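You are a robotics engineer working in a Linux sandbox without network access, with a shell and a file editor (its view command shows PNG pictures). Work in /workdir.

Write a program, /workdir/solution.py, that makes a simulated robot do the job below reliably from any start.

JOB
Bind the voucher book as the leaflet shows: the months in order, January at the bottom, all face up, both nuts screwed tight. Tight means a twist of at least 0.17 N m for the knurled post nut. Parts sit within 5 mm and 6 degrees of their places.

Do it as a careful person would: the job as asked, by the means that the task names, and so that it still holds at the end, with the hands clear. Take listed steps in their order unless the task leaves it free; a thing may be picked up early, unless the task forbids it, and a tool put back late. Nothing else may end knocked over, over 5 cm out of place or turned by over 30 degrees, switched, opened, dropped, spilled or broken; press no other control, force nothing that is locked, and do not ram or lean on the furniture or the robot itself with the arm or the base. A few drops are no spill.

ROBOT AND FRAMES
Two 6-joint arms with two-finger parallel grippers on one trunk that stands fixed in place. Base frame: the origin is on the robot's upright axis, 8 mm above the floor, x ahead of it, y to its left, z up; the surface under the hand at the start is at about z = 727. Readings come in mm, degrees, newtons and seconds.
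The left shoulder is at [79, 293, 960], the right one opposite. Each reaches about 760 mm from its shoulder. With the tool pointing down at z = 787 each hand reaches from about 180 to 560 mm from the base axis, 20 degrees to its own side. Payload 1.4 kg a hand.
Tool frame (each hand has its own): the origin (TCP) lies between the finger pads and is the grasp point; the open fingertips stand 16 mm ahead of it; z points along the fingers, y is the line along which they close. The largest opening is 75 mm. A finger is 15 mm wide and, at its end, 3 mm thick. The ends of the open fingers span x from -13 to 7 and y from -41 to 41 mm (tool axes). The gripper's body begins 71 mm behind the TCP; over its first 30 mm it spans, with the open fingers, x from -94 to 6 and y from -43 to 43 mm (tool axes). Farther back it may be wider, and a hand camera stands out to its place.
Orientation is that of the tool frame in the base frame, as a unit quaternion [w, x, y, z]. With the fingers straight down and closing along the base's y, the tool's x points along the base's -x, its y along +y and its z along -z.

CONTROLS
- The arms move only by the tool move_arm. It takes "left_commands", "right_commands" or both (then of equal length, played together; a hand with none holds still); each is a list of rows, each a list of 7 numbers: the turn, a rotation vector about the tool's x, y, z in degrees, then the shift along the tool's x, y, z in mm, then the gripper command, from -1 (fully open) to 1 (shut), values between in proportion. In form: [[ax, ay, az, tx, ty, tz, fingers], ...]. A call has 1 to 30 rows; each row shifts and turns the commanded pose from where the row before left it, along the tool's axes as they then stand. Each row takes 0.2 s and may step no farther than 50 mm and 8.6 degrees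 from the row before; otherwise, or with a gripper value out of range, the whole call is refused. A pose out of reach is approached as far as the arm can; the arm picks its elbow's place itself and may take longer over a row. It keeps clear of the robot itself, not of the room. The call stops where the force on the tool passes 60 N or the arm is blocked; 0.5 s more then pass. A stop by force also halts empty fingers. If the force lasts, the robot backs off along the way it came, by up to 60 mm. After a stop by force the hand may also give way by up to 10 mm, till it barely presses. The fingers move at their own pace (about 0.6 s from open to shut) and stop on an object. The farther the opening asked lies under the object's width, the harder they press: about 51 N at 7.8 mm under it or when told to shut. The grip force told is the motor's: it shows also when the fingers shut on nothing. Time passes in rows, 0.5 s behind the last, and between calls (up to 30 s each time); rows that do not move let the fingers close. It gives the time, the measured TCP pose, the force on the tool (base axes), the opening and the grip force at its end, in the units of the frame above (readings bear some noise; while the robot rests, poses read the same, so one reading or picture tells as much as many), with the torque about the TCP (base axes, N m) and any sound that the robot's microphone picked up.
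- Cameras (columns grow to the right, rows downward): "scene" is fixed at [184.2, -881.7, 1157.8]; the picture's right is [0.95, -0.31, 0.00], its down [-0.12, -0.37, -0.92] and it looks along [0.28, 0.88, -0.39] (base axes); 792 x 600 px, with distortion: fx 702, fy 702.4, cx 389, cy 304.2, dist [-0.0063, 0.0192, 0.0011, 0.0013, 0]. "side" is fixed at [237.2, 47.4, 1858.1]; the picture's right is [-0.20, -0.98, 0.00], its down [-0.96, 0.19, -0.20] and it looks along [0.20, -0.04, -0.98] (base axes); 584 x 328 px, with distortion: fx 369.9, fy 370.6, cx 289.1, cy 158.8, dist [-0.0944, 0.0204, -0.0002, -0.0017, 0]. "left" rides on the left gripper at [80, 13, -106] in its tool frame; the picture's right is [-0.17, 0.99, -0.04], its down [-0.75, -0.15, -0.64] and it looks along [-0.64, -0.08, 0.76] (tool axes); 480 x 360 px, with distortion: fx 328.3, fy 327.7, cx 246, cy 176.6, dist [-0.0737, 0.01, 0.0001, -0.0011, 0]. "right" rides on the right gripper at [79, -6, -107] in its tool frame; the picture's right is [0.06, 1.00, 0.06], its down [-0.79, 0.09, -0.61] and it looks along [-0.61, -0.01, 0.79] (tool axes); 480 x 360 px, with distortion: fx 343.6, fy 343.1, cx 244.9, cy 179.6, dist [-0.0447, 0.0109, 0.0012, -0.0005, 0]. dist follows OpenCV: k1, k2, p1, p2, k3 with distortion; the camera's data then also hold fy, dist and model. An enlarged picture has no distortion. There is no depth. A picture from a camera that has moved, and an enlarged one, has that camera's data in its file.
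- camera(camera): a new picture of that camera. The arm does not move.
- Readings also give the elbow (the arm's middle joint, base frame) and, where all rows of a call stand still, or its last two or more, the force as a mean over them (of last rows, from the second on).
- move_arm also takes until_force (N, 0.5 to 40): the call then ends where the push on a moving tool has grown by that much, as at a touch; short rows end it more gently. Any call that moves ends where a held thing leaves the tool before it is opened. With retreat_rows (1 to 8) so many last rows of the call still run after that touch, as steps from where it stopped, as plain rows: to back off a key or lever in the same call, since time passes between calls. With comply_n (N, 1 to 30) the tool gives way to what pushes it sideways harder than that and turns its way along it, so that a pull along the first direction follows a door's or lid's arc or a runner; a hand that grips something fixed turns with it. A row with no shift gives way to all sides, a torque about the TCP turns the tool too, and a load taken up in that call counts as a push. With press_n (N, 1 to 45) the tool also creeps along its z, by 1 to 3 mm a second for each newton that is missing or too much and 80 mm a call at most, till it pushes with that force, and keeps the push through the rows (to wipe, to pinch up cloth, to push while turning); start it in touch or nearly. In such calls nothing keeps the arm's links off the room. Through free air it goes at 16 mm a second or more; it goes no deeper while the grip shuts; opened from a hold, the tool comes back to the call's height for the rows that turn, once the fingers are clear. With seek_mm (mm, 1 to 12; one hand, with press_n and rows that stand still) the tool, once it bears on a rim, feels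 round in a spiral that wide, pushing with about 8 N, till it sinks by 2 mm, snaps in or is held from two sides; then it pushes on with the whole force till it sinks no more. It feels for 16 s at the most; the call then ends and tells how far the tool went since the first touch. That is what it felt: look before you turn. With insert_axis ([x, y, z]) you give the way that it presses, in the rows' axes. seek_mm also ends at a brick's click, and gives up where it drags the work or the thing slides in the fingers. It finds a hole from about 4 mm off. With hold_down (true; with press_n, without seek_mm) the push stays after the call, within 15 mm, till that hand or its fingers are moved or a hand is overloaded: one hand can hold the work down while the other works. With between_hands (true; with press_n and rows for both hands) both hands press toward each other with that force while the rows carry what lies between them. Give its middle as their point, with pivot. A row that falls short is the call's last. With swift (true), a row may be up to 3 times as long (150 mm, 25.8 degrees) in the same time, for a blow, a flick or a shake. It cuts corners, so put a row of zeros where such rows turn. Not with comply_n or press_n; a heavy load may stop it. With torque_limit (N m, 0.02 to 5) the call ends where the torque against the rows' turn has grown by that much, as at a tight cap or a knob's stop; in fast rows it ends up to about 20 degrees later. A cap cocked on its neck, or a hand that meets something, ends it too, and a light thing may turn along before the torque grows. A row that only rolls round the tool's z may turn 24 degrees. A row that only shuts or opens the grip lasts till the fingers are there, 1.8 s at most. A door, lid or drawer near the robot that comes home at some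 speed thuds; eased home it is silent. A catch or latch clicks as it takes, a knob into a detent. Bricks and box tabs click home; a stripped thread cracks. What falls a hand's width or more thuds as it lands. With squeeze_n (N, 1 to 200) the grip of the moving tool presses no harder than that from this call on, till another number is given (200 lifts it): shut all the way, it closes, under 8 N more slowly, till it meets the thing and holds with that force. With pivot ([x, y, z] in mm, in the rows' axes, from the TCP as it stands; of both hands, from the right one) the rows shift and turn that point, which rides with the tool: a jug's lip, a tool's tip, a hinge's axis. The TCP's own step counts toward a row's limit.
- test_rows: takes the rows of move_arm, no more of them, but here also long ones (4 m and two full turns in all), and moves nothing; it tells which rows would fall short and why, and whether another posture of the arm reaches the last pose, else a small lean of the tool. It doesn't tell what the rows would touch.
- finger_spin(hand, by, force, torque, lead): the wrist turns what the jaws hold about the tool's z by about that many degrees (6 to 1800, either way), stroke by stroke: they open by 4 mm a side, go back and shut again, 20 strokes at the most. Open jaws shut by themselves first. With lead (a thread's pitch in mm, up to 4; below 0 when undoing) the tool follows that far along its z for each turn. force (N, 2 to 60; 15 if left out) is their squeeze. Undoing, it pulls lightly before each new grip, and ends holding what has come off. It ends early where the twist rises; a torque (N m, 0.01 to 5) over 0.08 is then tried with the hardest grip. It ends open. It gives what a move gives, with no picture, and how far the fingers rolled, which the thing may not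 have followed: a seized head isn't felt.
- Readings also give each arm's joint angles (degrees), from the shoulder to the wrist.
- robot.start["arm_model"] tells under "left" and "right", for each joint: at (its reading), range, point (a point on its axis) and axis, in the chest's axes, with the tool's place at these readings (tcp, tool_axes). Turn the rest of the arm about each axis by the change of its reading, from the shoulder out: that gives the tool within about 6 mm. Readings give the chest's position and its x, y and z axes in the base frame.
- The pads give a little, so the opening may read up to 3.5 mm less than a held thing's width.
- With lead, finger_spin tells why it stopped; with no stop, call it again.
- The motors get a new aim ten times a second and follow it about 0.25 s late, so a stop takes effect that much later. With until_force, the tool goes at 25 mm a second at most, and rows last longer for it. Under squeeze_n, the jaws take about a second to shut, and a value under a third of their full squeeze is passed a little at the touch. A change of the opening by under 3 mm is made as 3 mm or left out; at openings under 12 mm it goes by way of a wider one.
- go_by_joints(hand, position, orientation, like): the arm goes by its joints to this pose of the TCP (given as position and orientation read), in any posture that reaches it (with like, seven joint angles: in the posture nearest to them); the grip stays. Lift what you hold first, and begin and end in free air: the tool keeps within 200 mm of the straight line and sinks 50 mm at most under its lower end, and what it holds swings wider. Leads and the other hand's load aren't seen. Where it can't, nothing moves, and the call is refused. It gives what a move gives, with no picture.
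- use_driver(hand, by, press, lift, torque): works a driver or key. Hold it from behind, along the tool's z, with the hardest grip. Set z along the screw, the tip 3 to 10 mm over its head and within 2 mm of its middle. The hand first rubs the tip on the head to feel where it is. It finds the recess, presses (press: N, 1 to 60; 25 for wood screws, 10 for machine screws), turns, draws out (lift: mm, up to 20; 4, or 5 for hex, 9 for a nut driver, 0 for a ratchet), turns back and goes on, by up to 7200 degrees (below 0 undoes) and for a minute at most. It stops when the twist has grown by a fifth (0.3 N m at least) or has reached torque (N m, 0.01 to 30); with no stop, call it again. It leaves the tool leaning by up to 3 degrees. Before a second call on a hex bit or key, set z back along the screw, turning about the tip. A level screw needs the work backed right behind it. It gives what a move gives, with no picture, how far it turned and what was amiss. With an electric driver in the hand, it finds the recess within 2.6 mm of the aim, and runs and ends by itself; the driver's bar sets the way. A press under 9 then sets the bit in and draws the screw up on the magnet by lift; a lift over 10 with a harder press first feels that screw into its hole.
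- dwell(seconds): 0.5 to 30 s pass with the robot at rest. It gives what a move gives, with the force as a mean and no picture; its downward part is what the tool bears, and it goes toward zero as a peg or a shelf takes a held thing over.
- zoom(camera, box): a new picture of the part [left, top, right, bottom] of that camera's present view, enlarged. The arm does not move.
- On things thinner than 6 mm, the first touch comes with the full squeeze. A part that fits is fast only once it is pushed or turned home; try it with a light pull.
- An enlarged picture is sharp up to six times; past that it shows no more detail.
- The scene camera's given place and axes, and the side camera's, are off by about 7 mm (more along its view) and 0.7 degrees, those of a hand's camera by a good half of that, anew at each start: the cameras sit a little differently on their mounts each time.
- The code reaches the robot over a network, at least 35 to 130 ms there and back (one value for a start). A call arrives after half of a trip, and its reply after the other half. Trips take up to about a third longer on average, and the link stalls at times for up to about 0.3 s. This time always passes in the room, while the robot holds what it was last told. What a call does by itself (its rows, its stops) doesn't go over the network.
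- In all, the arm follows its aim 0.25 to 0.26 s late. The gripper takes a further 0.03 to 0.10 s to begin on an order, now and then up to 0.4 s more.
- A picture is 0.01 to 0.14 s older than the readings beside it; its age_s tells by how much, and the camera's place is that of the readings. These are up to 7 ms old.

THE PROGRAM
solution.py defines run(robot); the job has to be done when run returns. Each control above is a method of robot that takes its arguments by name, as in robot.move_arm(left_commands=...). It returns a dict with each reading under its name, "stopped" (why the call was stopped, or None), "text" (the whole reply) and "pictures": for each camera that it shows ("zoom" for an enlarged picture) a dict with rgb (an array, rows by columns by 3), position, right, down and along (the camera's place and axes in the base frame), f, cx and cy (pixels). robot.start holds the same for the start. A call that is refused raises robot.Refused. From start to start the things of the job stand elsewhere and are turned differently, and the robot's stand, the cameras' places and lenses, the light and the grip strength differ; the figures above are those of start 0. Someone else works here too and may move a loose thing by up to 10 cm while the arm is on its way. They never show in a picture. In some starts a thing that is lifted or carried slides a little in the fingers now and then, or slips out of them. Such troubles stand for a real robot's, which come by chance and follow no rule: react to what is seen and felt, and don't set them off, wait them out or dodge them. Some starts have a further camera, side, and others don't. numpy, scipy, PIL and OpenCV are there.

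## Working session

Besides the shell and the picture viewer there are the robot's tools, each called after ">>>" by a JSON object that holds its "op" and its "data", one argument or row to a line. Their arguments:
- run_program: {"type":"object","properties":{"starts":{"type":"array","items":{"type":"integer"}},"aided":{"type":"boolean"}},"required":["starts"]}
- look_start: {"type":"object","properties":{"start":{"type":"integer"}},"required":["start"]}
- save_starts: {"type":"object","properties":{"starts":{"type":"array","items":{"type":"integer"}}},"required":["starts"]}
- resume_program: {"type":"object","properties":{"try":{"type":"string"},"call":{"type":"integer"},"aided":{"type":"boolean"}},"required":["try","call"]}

Start 0 reads:
clock: 0.0
left_position: [356.0, 174.0, 944.9]
left_orientation: [0.004, 0.003, 1.0, 0.0]
left_wrist_force: [-0.2, -0.1, -0.4]
left_moment: [-0.01, -0.02, -0.02]
left_opening: 74.9
left_finger_force: 0.1
left_joint angles: [20.4, 19.8, 0.0, 89.2, 70.6, 90.2, 20.2]
left_elbow: [162.9, 262.1, 1207.8]
right_position: [319.8, -97.3, 944.9]
right_orientation: [0.001, -0.003, 1.0, 0.002]
right_wrist_force: [0.1, -0.5, -0.5]
right_moment: [0.0, 0.01, 0.0]
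right_opening: 74.9
right_finger_force: 0.1
right_joint angles: [33.8, 20.7, 0.0, 88.0, 71.2, 89.9, 33.4]
right_elbow: [154.0, -237.0, 1206.9]
chest position: [-0.1, 0.1, 959.9]
chest axes: [[1.0, -0.0004, 0.0], [0.0004, 1.0, 0.0], [0.0, 0.0, 1.0]]
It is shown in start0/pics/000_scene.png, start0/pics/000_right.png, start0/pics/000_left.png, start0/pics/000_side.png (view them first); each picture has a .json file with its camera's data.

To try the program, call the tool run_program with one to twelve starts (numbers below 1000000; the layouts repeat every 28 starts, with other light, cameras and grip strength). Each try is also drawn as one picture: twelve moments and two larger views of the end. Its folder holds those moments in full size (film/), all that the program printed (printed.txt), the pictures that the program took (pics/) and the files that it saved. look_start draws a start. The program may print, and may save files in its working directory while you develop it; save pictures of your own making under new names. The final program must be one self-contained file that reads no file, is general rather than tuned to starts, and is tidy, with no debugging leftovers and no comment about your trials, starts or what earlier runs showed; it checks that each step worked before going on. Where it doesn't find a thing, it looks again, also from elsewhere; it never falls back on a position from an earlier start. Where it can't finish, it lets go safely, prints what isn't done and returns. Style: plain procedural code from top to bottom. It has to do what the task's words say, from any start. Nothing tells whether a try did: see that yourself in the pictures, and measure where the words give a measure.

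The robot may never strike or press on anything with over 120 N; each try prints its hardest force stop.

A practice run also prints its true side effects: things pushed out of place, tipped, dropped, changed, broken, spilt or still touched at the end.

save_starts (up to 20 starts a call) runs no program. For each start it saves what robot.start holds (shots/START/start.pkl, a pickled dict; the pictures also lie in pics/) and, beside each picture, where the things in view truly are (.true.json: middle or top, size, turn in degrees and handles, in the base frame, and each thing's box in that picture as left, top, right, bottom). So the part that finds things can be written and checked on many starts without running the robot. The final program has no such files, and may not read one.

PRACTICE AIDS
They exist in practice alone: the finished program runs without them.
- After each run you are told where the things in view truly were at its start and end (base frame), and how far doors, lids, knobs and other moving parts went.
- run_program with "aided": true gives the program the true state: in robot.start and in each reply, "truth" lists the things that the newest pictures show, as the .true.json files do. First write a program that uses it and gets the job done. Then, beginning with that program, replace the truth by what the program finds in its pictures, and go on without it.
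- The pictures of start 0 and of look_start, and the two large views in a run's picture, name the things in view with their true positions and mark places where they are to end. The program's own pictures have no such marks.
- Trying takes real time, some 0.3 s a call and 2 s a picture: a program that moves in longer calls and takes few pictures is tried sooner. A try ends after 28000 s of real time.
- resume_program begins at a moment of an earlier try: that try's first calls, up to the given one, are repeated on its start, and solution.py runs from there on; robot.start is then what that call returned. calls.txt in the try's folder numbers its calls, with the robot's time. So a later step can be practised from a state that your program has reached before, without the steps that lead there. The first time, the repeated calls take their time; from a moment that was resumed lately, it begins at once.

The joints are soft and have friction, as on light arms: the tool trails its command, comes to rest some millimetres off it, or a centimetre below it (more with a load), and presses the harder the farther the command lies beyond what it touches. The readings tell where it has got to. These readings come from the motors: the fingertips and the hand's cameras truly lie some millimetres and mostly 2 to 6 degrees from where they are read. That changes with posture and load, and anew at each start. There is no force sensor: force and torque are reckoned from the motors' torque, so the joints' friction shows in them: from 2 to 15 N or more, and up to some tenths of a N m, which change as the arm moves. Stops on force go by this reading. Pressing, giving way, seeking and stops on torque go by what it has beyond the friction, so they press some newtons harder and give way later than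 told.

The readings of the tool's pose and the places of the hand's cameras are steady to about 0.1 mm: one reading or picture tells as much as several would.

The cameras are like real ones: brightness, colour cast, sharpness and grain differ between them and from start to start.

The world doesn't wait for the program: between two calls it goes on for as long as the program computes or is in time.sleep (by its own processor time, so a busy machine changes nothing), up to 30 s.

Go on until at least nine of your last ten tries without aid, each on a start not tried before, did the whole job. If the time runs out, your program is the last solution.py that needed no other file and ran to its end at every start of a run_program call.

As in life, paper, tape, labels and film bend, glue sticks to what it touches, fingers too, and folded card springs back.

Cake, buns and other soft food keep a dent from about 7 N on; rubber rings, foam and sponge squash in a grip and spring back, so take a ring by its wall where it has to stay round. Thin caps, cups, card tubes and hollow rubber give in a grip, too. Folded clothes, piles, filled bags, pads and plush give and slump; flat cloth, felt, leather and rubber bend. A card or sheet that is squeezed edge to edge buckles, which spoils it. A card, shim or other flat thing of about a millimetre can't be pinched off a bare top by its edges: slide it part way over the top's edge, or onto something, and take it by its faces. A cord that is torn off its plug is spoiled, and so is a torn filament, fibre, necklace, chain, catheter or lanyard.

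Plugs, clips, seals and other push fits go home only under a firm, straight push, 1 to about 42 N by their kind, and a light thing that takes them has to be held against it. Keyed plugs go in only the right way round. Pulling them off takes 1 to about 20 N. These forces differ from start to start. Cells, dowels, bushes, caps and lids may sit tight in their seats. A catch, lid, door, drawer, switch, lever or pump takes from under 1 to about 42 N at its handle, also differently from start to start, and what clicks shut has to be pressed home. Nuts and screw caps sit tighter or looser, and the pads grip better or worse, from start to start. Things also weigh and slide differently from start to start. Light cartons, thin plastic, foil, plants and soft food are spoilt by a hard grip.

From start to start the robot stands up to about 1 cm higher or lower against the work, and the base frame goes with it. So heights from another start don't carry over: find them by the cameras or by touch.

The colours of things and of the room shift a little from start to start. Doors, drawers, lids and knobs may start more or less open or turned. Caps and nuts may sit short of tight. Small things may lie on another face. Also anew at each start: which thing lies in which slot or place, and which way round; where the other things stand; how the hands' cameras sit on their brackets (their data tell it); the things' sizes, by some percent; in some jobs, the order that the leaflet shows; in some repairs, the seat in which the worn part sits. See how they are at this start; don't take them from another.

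```bash
cd /workdir; ls -laR . | head -50; cat start0/pics/*.json; nproc; python3 -V
```

```text
.:
total 16
drwxr-xr-x  4 agent agent 4096 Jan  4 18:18 .
drwxr-xr-x 22 root  root  4096 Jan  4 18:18 ..
drwxr-xr-x  2 agent agent 4096 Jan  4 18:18 pics
drwxr-xr-x  3 agent agent 4096 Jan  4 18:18 start0

./pics:
total 8
drwxr-xr-x 2 agent agent 4096 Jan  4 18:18 .
drwxr-xr-x 4 agent agent 4096 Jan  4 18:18 ..

./start0:
total 12
drwxr-xr-x 3 agent agent 4096 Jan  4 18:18 .
drwxr-xr-x 4 agent agent 4096 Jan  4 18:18 ..
drwxr-xr-x 2 agent agent 4096 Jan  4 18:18 pics

./start0/pics:
total 1468
drwxr-xr-x 2 agent agent   4096 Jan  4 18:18 .
drwxr-xr-x 3 agent agent   4096 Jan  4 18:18 ..
-rw-r--r-- 1 agent agent    273 Jan  1  1970 000_left.json
-rw-r--r-- 1 agent agent 273477 Jan  1  1970 000_left.png
-rw-r--r-- 1 agent agent    274 Jan  1  1970 000_right.json
-rw-r--r-- 1 agent agent 240596 Jan  1  1970 000_right.png
-rw-r--r-- 1 agent agent    275 Jan  1  1970 000_scene.json
-rw-r--r-- 1 agent agent 629038 Jan  1  1970 000_scene.png
-rw-r--r-- 1 agent agent    271 Jan  1  1970 000_side.json
-rw-r--r-- 1 agent agent 331699 Jan  1  1970 000_side.png
{"position": [275.2, 186.6, 1051.2], "right": [0.1713, 0.9843, 0.044], "down": [0.7423, -0.1582, 0.6511], "along": [0.6478, -0.0789, -0.7577], "f": 328.3, "cx": 246.0, "cy": 176.6, "fy": 327.7, "dist": [-0.0737, 0.01, 0.0001, -0.0011, 0], "model": "radial", "age_s": 0.019}{"position": [240.3, -103.4, 1051.7], "right": [-0.0692, 0.9959, -0.0589], "down": [0.787, 0.0908, 0.6103], "along": [0.613, -0.0041, -0.79], "f": 343.6, "cx": 244.9, "cy": 179.6, "fy": 343.1, "dist": [-0.0447, 0.0109, 0.0012, -0.0005, 0], "model": "radial", "age_s": 0.032}{"position": [184.2, -881.7, 1157.8], "right": [0.9519, -0.3066, 0.0], "down": [-0.1197, -0.3716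, -0.9206], "along": [0.2822, 0.8763, -0.3904], "f": 702.0, "cx": 389.0, "cy": 304.2, "fy": 702.4, "dist": [-0.0063, 0.0192, 0.0011, 0.0013, 0], "model": "radial", "age_s": 0.102}{"position": [237.2, 47.4, 1858.1], "right": [-0.1986, -0.9801, 0.0], "down": [-0.96, 0.1945, -0.2013], "along": [0.1972, -0.04, -0.9795], "f": 369.9, "cx": 289.1, "cy": 158.8, "fy": 370.6, "dist": [-0.0944, 0.0204, -0.0002, -0.0017, 0], "model": "radial", "age_s": 0.07}2
Python 3.13.15
```

View /workdir/start0/pics/000_scene.png

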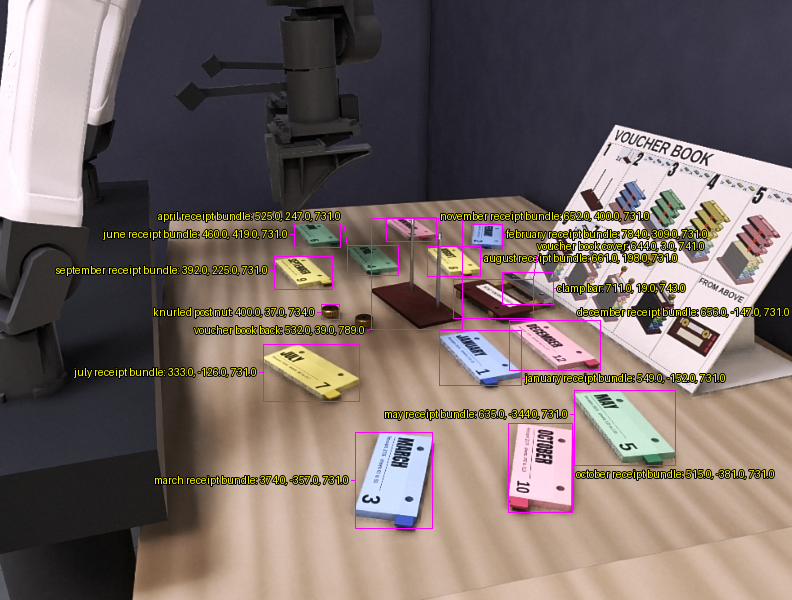

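View /workdir/start0/pics/000_right.png

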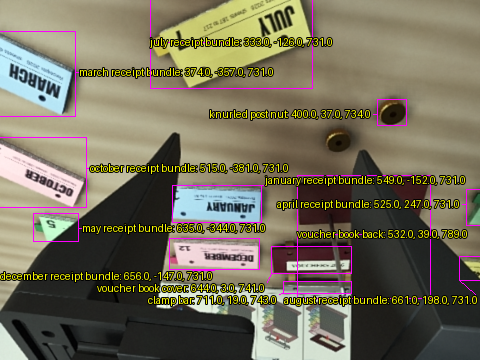

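View /workdir/start0/pics/000_left.png

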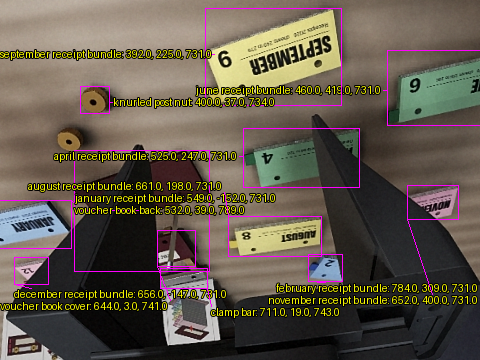

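View /workdir/start0/pics/000_side.png

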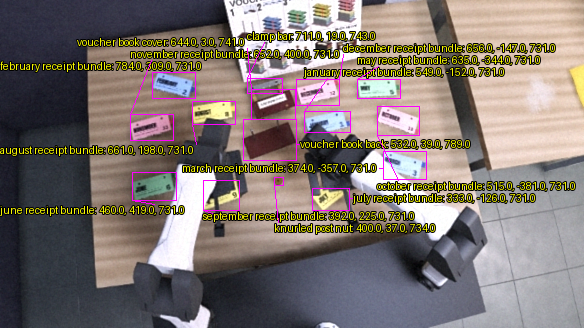

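>>> {"op": "save_starts", "data": {
  "starts": [0,1,2,3,4,5,6,7,8,9,10,11,12,13,14,15,16,17,18,19]
}}

```text
shots/0: start.pkl, pics/000_scene.true.json, pics/000_right.true.json, pics/000_left.true.json, pics/000_side.true.json
shots/1: start.pkl, pics/000_scene.true.json, pics/000_right.true.json, pics/000_left.true.json, pics/000_side.true.json
shots/2: start.pkl, pics/000_scene.true.json, pics/000_right.true.json, pics/000_left.true.json, pics/000_side.true.json
shots/3: start.pkl, pics/000_scene.true.json, pics/000_right.true.json, pics/000_left.true.json, pics/000_side.true.json
shots/4: start.pkl, pics/000_scene.true.json, pics/000_right.true.json, pics/000_left.true.json, pics/000_side.true.json
shots/5: start.pkl, pics/000_scene.true.json, pics/000_right.true.json, pics/000_left.true.json, pics/000_side.true.json
shots/6: start.pkl, pics/000_scene.true.json, pics/000_right.true.json, pics/000_left.true.json, pics/000_side.true.json
shots/7: start.pkl, pics/000_scene.true.json, pics/000_right.true.json, pics/000_left.true.json, pics/000_side.true.json
shots/8: start.pkl, pics/000_scene.true.json, pics/000_right.true.json, pics/000_left.true.json, pics/000_side.true.json
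shots/9: start.pkl, pics/000_scene.true.json, pics/000_right.true.json, pics/000_left.true.json, pics/000_side.true.json
shots/10: start.pkl, pics/000_scene.true.json, pics/000_right.true.json, pics/000_left.true.json, pics/000_side.true.json
shots/11: start.pkl, pics/000_scene.true.json, pics/000_right.true.json, pics/000_left.true.json, pics/000_side.true.json
shots/12: start.pkl, pics/000_scene.true.json, pics/000_right.true.json, pics/000_left.true.json, pics/000_side.true.json
shots/13: start.pkl, pics/000_scene.true.json, pics/000_right.true.json, pics/000_left.true.json, pics/000_side.true.json
shots/14: start.pkl, pics/000_scene.true.json, pics/000_right.true.json, pics/000_left.true.json, pics/000_side.true.json
shots/15: start.pkl, pics/000_scene.true.json, pics/000_right.true.json, pics/000_left.true.json, pics/000_side.true.json
shots/16: start.pkl, pics/000_scene.true.json, pics/000_right.true.json, pics/000_left.true.json, pics/000_side.true.json
shots/17: start.pkl, pics/000_scene.true.json, pics/000_right.true.json, pics/000_left.true.json, pics/000_side.true.json
shots/18: start.pkl, pics/000_scene.true.json, pics/000_right.true.json, pics/000_left.true.json, pics/000_side.true.json
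shots/19: start.pkl, pics/000_scene.true.json, pics/000_right.true.json, pics/000_left.true.json, pics/000_side.true.json
```

```bash
cd /workdir; cat > solution.py <<'E'
import pickle
def run(robot):
    print(robot.start.keys())
    print(robot.start['text'])
    print(robot.start['arm_model'])
    print(robot.start.get('truth'))
    r=robot.zoom(camera='scene',box=[540,110,792,400])
    print(r.keys(), r['text'])
    r=robot.zoom(camera='scene',box=[560,130,700,260])
    r=robot.zoom(camera='scene',box=[660,150,792,300])
    r=robot.zoom(camera='scene',box=[540,230,680,350])
    r=robot.zoom(camera='scene',box=[630,250,770,380])
    r=robot.zoom(camera='scene',box=[310,200,470,340])
    r=robot.zoom(camera='scene',box=[440,250,570,340])
    r=robot.zoom(camera='scene',box=[330,420,460,540])
    r=robot.zoom(camera='side',box=[230,60,330,200])
E
python3 -c "import cv2,scipy,numpy;print(cv2.__version__,scipy.__version__,numpy.__version__)"; pip list 2>/dev/null; free -g
```

```text
4.12.0 1.16.1 2.3.5
               total        used        free      shared  buff/cache   available
Mem:               3           0           3           0           0           3
Swap:              0           0           0
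```

>>> {"op": "run_program", "data": {
  "starts": [0],
  "aided": true
}}

```text
start 0: the program ran to its end; ended at 2 s after 9 calls; force stops 0; side effects: none; picture: runs/002_start0/film.png
truly, at the start (base frame, mm): voucher book back middle [532.0, 39.0, 789.0], turned -81.0 degrees; january receipt bundle middle [549.0, -152.0, 731.0], turned -89.0 degrees; february receipt bundle middle [784.0, 309.0, 731.0], turned -117.0 degrees; march receipt bundle middle [374.0, -357.0, 731.0], turned -118.0 degrees; april receipt bundle middle [525.0, 247.0, 731.0], turned -89.0 degrees; may receipt bundle middle [635.0, -344.0, 731.0], turned -99.0 degrees; june receipt bundle middle [460.0, 419.0, 731.0], turned -87.0 degrees; july receipt bundle middle [333.0, -126.0, 731.0], turned -65.0 degrees; august receipt bundle middle [661.0, 198.0, 731.0], turned -92.0 degrees; september receipt bundle middle [392.0, 225.0, 731.0], turned -82.0 degrees; october receipt bundle middle [515.0, -381.0, 731.0], turned -122.0 degrees; november receipt bundle middle [652.0, 400.0, 731.0], turned -86.0 degrees; december receipt bundle middle [656.0, -147.0, 731.0], turned -88.0 degrees; voucher book cover middle [644.0, 3.0, 741.0], turned 98.0 degrees; clamp bar middle [711.0, 19.0, 743.0], turned -85.0 degrees; knurled post nut middle [400.0, 37.0, 734.0], turned -120.0 degrees
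truly, at the end (base frame, mm): voucher book back middle [532.0, 39.0, 789.0], turned -81.0 degrees; january receipt bundle middle [549.0, -152.0, 731.0], turned -89.0 degrees; february receipt bundle middle [784.0, 309.0, 731.0], turned -117.0 degrees; march receipt bundle middle [374.0, -357.0, 731.0], turned -118.0 degrees; april receipt bundle middle [525.0, 247.0, 731.0], turned -89.0 degrees; may receipt bundle middle [635.0, -344.0, 731.0], turned -99.0 degrees; june receipt bundle middle [460.0, 419.0, 731.0], turned -87.0 degrees; july receipt bundle middle [333.0, -126.0, 731.0], turned -65.0 degrees; august receipt bundle middle [661.0, 198.0, 731.0], turned -92.0 degrees; september receipt bundle middle [392.0, 225.0, 731.0], turned -82.0 degrees; october receipt bundle middle [515.0, -381.0, 731.0], turned -122.0 degrees; november receipt bundle middle [652.0, 400.0, 731.0], turned -86.0 degrees; december receipt bundle middle [656.0, -147.0, 731.0], turned -88.0 degrees; voucher book cover middle [644.0, 3.0, 741.0], turned 98.0 degrees; clamp bar middle [711.0, 19.0, 743.0], turned -85.0 degrees; knurled post nut middle [400.0, 37.0, 734.0], turned -120.0 degrees
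 39.0, 789.0], 'size': [155.0, 72.0, 124.0], 'yaw': -81.0, 'tilt': 0, 'foot_top_z': [727.0, 851.0]}, {'name': 'january receipt bundle', 'centre': [549.0, -152.0, 731.0], 'size': [137.0, 56.0, 8.0], 'yaw': -89.0, 'tilt': 0, 'foot_top_z': [727.0, 735.0]}, {'name': 'february receipt bundle', 'centre': [784.0, 309.0, 731.0], 'size': [137.0, 56.0, 8.0], 'yaw': -117.0, 'tilt': 0, 'foot_top_z': [727.0, 735.0]}, {'name': 'march receipt bundle', 'centre': [374.0, -357.0, 731.0], 'size': [137.0, 56.0, 8.0], 'yaw': -118.0, 'tilt': 0, 'foot_top_z': [727.0, 735.0]}, {'name': 'april receipt bundle', 'centre': [525.0, 247.0, 731.0], 'size': [137.0, 56.0, 8.0], 'yaw': -89.0, 'tilt': 0, 'foot_top_z': [727.0, 735.0]}, {'name': 'may receipt bundle', 'centre': [635.0, -344.0, 731.0], 'size': [137.0, 56.0, 8.0], 'yaw': -99.0, 'tilt': 0, 'foot_top_z': [727.0, 735.0]}, {'name': 'june receipt bundle', 'centre': [460.0, 419.0, 731.0], 'size': [137.0, 56.0, 8.0], 'yaw': -87.0, 'tilt': 0, 'foot_top_z': [727.0, 735.0]}, {'name': 'july receipt bundle', 'centre': [333.0, -126.0, 731.0], 'size': [137.0, 56.0, 8.0], 'yaw': -65.0, 'tilt': 0, 'foot_top_z': [727.0, 735.0]}, {'name': 'august receipt bundle', 'centre': [661.0, 198.0, 731.0], 'size': [137.0, 56.0, 8.0], 'yaw': -92.0, 'tilt': 0, 'foot_top_z': [727.0, 735.0]}, {'name': 'september receipt bundle', 'centre': [392.0, 225.0, 731.0], 'size': [137.0, 56.0, 8.0], 'yaw': -82.0, 'tilt': 0, 'foot_top_z': [727.0, 735.0]}, {'name': 'october receipt bundle', 'centre': [515.0, -381.0, 731.0], 'size': [137.0, 56.0, 8.0], 'yaw': -122.0, 'tilt': 0, 'foot_top_z': [727.0, 735.0]}, {'name': 'november receipt bundle', 'centre': [652.0, 400.0, 731.0], 'size': [137.0, 56.0, 8.0], 'yaw': -86.0, 'tilt': 0, 'foot_top_z': [727.0, 735.0]}, {'name': 'december receipt bundle',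 'centre': [656.0, -147.0, 731.0], 'size': [137.0, 56.0, 8.0], 'yaw': -88.0, 'tilt': 0, 'foot_top_z': [727.0, 735.0]}, {'name': 'voucher book cover', 'centre': [644.0, 3.0, 741.0], 'size': [132.0, 58.0, 4.0], 'yaw': 98.0, 'tilt': 0, 'foot_top_z': [739.0, 743.0]}, {'name': 'clamp bar', 'centre': [711.0, 19.0, 743.0], 'size': [116.0, 16.0, 8.0], 'yaw': -85.0, 'tilt': 0, 'foot_top_z': [739.0, 747.0]}, {'name': 'knurled post nut', 'centre': [400.0, 37.0, 734.0], 'size': [25.0, 25.0, 14.0], 'yaw': -120.0, 'tilt': 0, 'foot_top_z': [727.0, 741.0]}]
dict_keys(['stopped', 'text', '2.07 times; it has an f, cx and cy of its own', 'truth', 'pictures']) 2.07 times; it has an f, cx and cy of its own
```

```bash
cd /workdir; ls -R runs/002_start0 shots/0; head -c 5000 runs/002_start0/printed.txt; cat runs/002_start0/calls.txt; cat shots/0/pics/000_scene.true.json | head -c 1500; python3 -c "
import importlib.metadata as m; print([d.name for d in m.distributions()])"; which gcc g++
```

```text
runs/002_start0:
calls.txt
film
film.png
pics
printed.txt
solution.py

runs/002_start0/film:
00_0s.png
01_0s.png
02_0s.png
03_0s.png
04_0s.png
05_0s.png
06_2s.png
07_2s.png
08_2s.png
09_2s.png
10_2s.png
11_2s.png

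runs/002_start0/pics:
000_left.json
000_left.png
000_right.json
000_right.png
000_scene.json
000_scene.png
000_side.json
000_side.png
001_zoom.json
001_zoom.png
002_zoom.json
002_zoom.png
003_zoom.json
003_zoom.png
004_zoom.json
004_zoom.png
005_zoom.json
005_zoom.png
006_zoom.json
006_zoom.png
007_zoom.json
007_zoom.png
008_zoom.json
008_zoom.png
009_zoom.json
009_zoom.png

shots/0:
pics
start.pkl

shots/0/pics:
000_left.json
000_left.png
000_left.true.json
000_right.json
000_right.png
000_right.true.json
000_scene.json
000_scene.png
000_scene.true.json
000_side.json
000_side.png
000_side.true.json
dict_keys(['stopped', 'text', 'clock', 'left_position', 'left_orientation', 'left_wrist_force', 'left_moment', 'left_opening', 'left_finger_force', 'left_joint angles', 'left_elbow', 'right_position', 'right_orientation', 'right_wrist_force', 'right_moment', 'right_opening', 'right_finger_force', 'right_joint angles', 'right_elbow', 'chest position', 'chest axes', 'truth', 'pictures', 'arm_model'])
clock: 0.0
left_position: [356.0, 174.0, 944.9]
left_orientation: [0.004, 0.003, 1.0, 0.0]
left_wrist_force: [-0.2, -0.1, -0.4]
left_moment: [-0.01, -0.02, -0.02]
left_opening: 74.9
left_finger_force: 0.1
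left_joint angles: [20.4, 19.8, 0.0, 89.2, 70.6, 90.2, 20.2]
left_elbow: [162.9, 262.1, 1207.8]
right_position: [319.8, -97.3, 944.9]
right_orientation: [0.001, -0.003, 1.0, 0.002]
right_wrist_force: [0.1, -0.5, -0.5]
right_moment: [0.0, 0.01, 0.0]
right_opening: 74.9
right_finger_force: 0.1
right_joint angles: [33.8, 20.7, 0.0, 88.0, 71.2, 89.9, 33.4]
right_elbow: [154.0, -237.0, 1206.9]
chest position: [-0.1, 0.1, 959.9]
chest axes: [[1.0, -0.0004, 0.0], [0.0004, 1.0, 0.0], [0.0, 0.0, 1.0]]
{'left': {'at': [20.45, 19.77, 0.0, 89.19, 70.57, 90.19, 20.19], 'range': [[-148.0, 173.0], [-88.0, 118.0], [0.0, 0.0], [2.0, 175.0], [-88.0, 88.0], [2.0, 178.0], [-118.0, 118.0]], 'point': [[60.0, 300.0, -40.9], [78.7, 293.0, 0.0], [78.7, 293.0, 0.0], [162.4, 261.8, 248.4], [397.8, 174.0, 225.6], [435.4, 160.1, 151.9], [398.7, 173.9, 116.3]], 'axis': [[0.0, 0.0, -1.0], [0.3493, 0.937, 0.0], [0.0, 0.0, 0.0], [0.3493, 0.937, 0.0], [0.3493, 0.937, 0.0], [0.937, -0.3493, 0.0083], [-0.0089, -0.0003, 1.0]], 'slides': [False, False, False, False, False, False, False], 'tcp': [355.9, 174.1, -15.1], 'tool_axes': [[-1.0, 0.0045, -0.0089], [0.0045, 1.0, 0.0003], [0.0089, 0.0003, -1.0]]}, 'right': {'at': [33.76, 20.68, 0.0, 87.96, 71.15, 89.92, 33.42], 'range': [[-148.0, 173.0], [-88.0, 118.0], [0.0, 0.0], [2.0, 175.0], [-88.0, 88.0], [2.0, 178.0], [-118.0, 118.0]], 'point': [[60.0, -300.0, -40.9], [76.6, -288.9, 0.0], [76.6, -288.9, 0.0], [154.1, -237.1, 247.0], [363.1, -97.4, 225.5], [396.1, -75.3, 151.7], [363.4, -97.2, 116.2]], 'axis': [[0.0, 0.0, 1.0], [-0.5557, 0.8314, 0.0], [0.0, 0.0, 0.0], [-0.5557, 0.8314, 0.0], [-0.5557, 0.8314, 0.0], [-0.8314, -0.5557, -0.0035], [0.0022, 0.0031, -1.0]], 'slides': [False, False, False, False, False, False, False], 'tcp': [319.7, -97.0, -14.9], 'tool_axes':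 [[-1.0, -0.0059, -0.0022], [-0.0059, 1.0, 0.003], [0.0022, 0.0031, -1.0]]}}
[{'name': 'voucher book back', 'centre': [532.0, 39.0, 789.0], 'size': [155.0, 72.0, 124.0], 'yaw': -81.0, 'tilt': 0, 'foot_top_z': [727.0, 851.0]}, {'name': 'january receipt bundle', 'centre': [549.0, -152.0, 731.0], 'size': [137.0, 56.0, 8.0], 'yaw': -89.0, 'tilt': 0, 'foot_top_z': [727.0, 735.0]}, {'name': 'february receipt bundle', 'centre': [784.0, 309.0, 731.0], 'size': [137.0, 56.0, 8.0], 'yaw': -117.0, 'tilt': 0, 'foot_top_z': [727.0, 735.0]}, {'name': 'march receipt bundle', 'centre': [374.0, -357.0, 731.0], 'size': [137.0, 56.0, 8.0], 'yaw': -118.0, 'tilt': 0, 'foot_top_z': [727.0, 735.0]}, {'name': 'april receipt bundle', 'centre': [525.0, 247.0, 731.0], 'size': [137.0, 56.0, 8.0], 'yaw': -89.0, 'tilt': 0, 'foot_top_z': [727.0, 735.0]}, {'name': 'may receipt bundle', 'centre': [635.0, -344.0, 731.0], 'size': [137.0, 56.0, 8.0], 'yaw': -99.0, 'tilt': 0, 'foot_top_z': [727.0, 735.0]}, {'name': 'june receipt bundle', 'centre': [460.0, 419.0, 731.0], 'size': [137.0, 56.0, 8.0], 'yaw': -87.0, 'tilt': 0, 'foot_top_z': [727.0, 735.0]}, {'name': 'july receipt bundle', 'centre': [333.0, -126.0, 731.0], 'size': [137.0, 56.0, 8.0], 'yaw': -65.0, 'tilt': 0, 'foot_top_z': [727.0, 735.0]}, {'name': 'august receipt bundle', 'centre': [661.0, 198.0, 731.0], 'size': [137.0, 56.0, 8.0], 'yaw': -92.0, 'tilt': 0, 'foot_top_z': [727.0, 735.0]}, {'name': 'september receipt bundle', 'centre': [392.0, 225.0, 731.0], 'size': [137.0, 56.0, 8.0], 'yaw': -82.0, 'tilt': 0, 'foot_top_z': [727.0, 735.0]}, {'name': 'october receipt bundle', 'centre': [515.0, -381.0, 731.0], 'size': [137.0, 56.0, 8.0], 'yaw': -122.0, 'tilt': 0, 'foot_top_z': [727.0, 735.0]}, {'name': 'november receipt bundle', 'centre': [652.0, 400.0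, 731.0], 'size': [137.0, 56.0, 8.0], 'yaw': -86.0, 'tilt': 0, 'foot_top_z': [727.0, 735.0]}, {'name': 'december receipt bundle', 'centre': [656.0, -147.0, 731.0], 'size': [137.0, 56.0, 8.0], 'yaw': -88.0, 'tilt': 0, 'foot_top_z': [727.0, 735.0]}, {'name': 'voucher book cover', 'centre': [644.0, 3.0, 741.0], 'size': [132.0, 58.0, 4.0], 'yaw': 98.0, 'tilt': 0, 'foot_top_z': [739.0, 743.0]}, {'name': 'clamp bar', 'centre': [711.0, 19.0, 743.0], 'size': [116.0, 16.0, 8.0], 'yaw': -85.0, 'tilt': 0, 'foot_top_z': [739.0, 747.0]}, {'name': 'knurled post nut', 'centre': [400.0, 37.0, 734.0], 'size': [25.0, 25.0, 14.0], 'yaw': -120.0, 'tilt': 0, 'foot_top_z': [727.0, 741.0]}]
dict_keys(['stopped', 'text', '2.07 times; it has an f, cx and cy of its own', 'truth', 'pictures']) 2.07 ti1 0.1 s zoom
2 0.3 s zoom
3 0.4 s zoom
4 0.6 s zoom
5 0.8 s zoom
6 1.0 s zoom
7 1.2 s zoom
8 1.3 s zoom
9 1.5 s zoom
{"time_s": 0.0, "things": [{"name": "voucher book back", "centre": [532.0, 39.0, 789.0], "size": [155.0, 72.0, 124.0], "yaw": -81.0, "tilt": 0, "foot_top_z": [727.0, 851.0], "box": [371, 218, 462, 329]}, {"name": "january receipt bundle", "centre": [549.0, -152.0, 731.0], "size": [137.0, 56.0, 8.0], "yaw": -89.0, "tilt": 0, "foot_top_z": [727.0, 735.0], "box": [439, 330, 521, 385]}, {"name": "february receipt bundle", "centre": [784.0, 309.0, 731.0], "size": [137.0, 56.0, 8.0], "yaw": -117.0, "tilt": 0, "foot_top_z": [727.0, 735.0], "box": [471, 224, 502, 249]}, {"name": "march receipt bundle", "centre": [374.0, -357.0, 731.0], "size": [137.0, 56.0, 8.0], "yaw": -118.0, "tilt": 0, "foot_top_z": [727.0, 735.0], "box": [355, 432, 432, 528]}, {"name": "april receipt bundle", "centre": [525.0, 247.0, 731.0], "size": [137.0, 56.0, 8.0], "yaw": -89.0, "tilt": 0, "foot_top_z": [727.0, 735.0],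 "box": [347, 245, 398, 275]}, {"name": "may receipt bundle", "centre": [635.0, -344.0, 731.0], "size": [137.0, 56.0, 8.0], "yaw": -99.0, "tilt": 0, "foot_top_z": [727.0, 735.0], "box": [574, 390, 675, 465]}, {"name": "june receipt bundle", "centre": [460.0, 419.0, 731.0], "size": [137.0, 56.0, 8.0], "yaw": -87.0, "tilt": 0, "foot_top_z": [727.0, 735.0], "box": [294, 223, 340, 247]}, {"name": "july receipt bundle", "centre": [333.0, -126.0, 731.0], "size": [137.0, 56.0, 8.0], "yaw": -65.0, "tilt": 0, "foot_top_z": [727.0, 735.0], "box": [263, 344, 359, 401]}, {"name": "august receipt bundle", "c['opencv-python-headless', 'PyOpenGL', 'scipy', 'pillow', 'fsspec', 'numpy', 'absl-py', 'glfw', 'mujoco', 'etils', 'typing_extensions', 'importlib_resources', 'zipp']which: no gcc in (/usr/local/sbin:/usr/local/bin:/usr/sbin:/usr/bin:/sbin:/bin)
which: no g++ in (/usr/local/sbin:/usr/local/bin:/usr/sbin:/usr/bin:/sbin:/bin)
```

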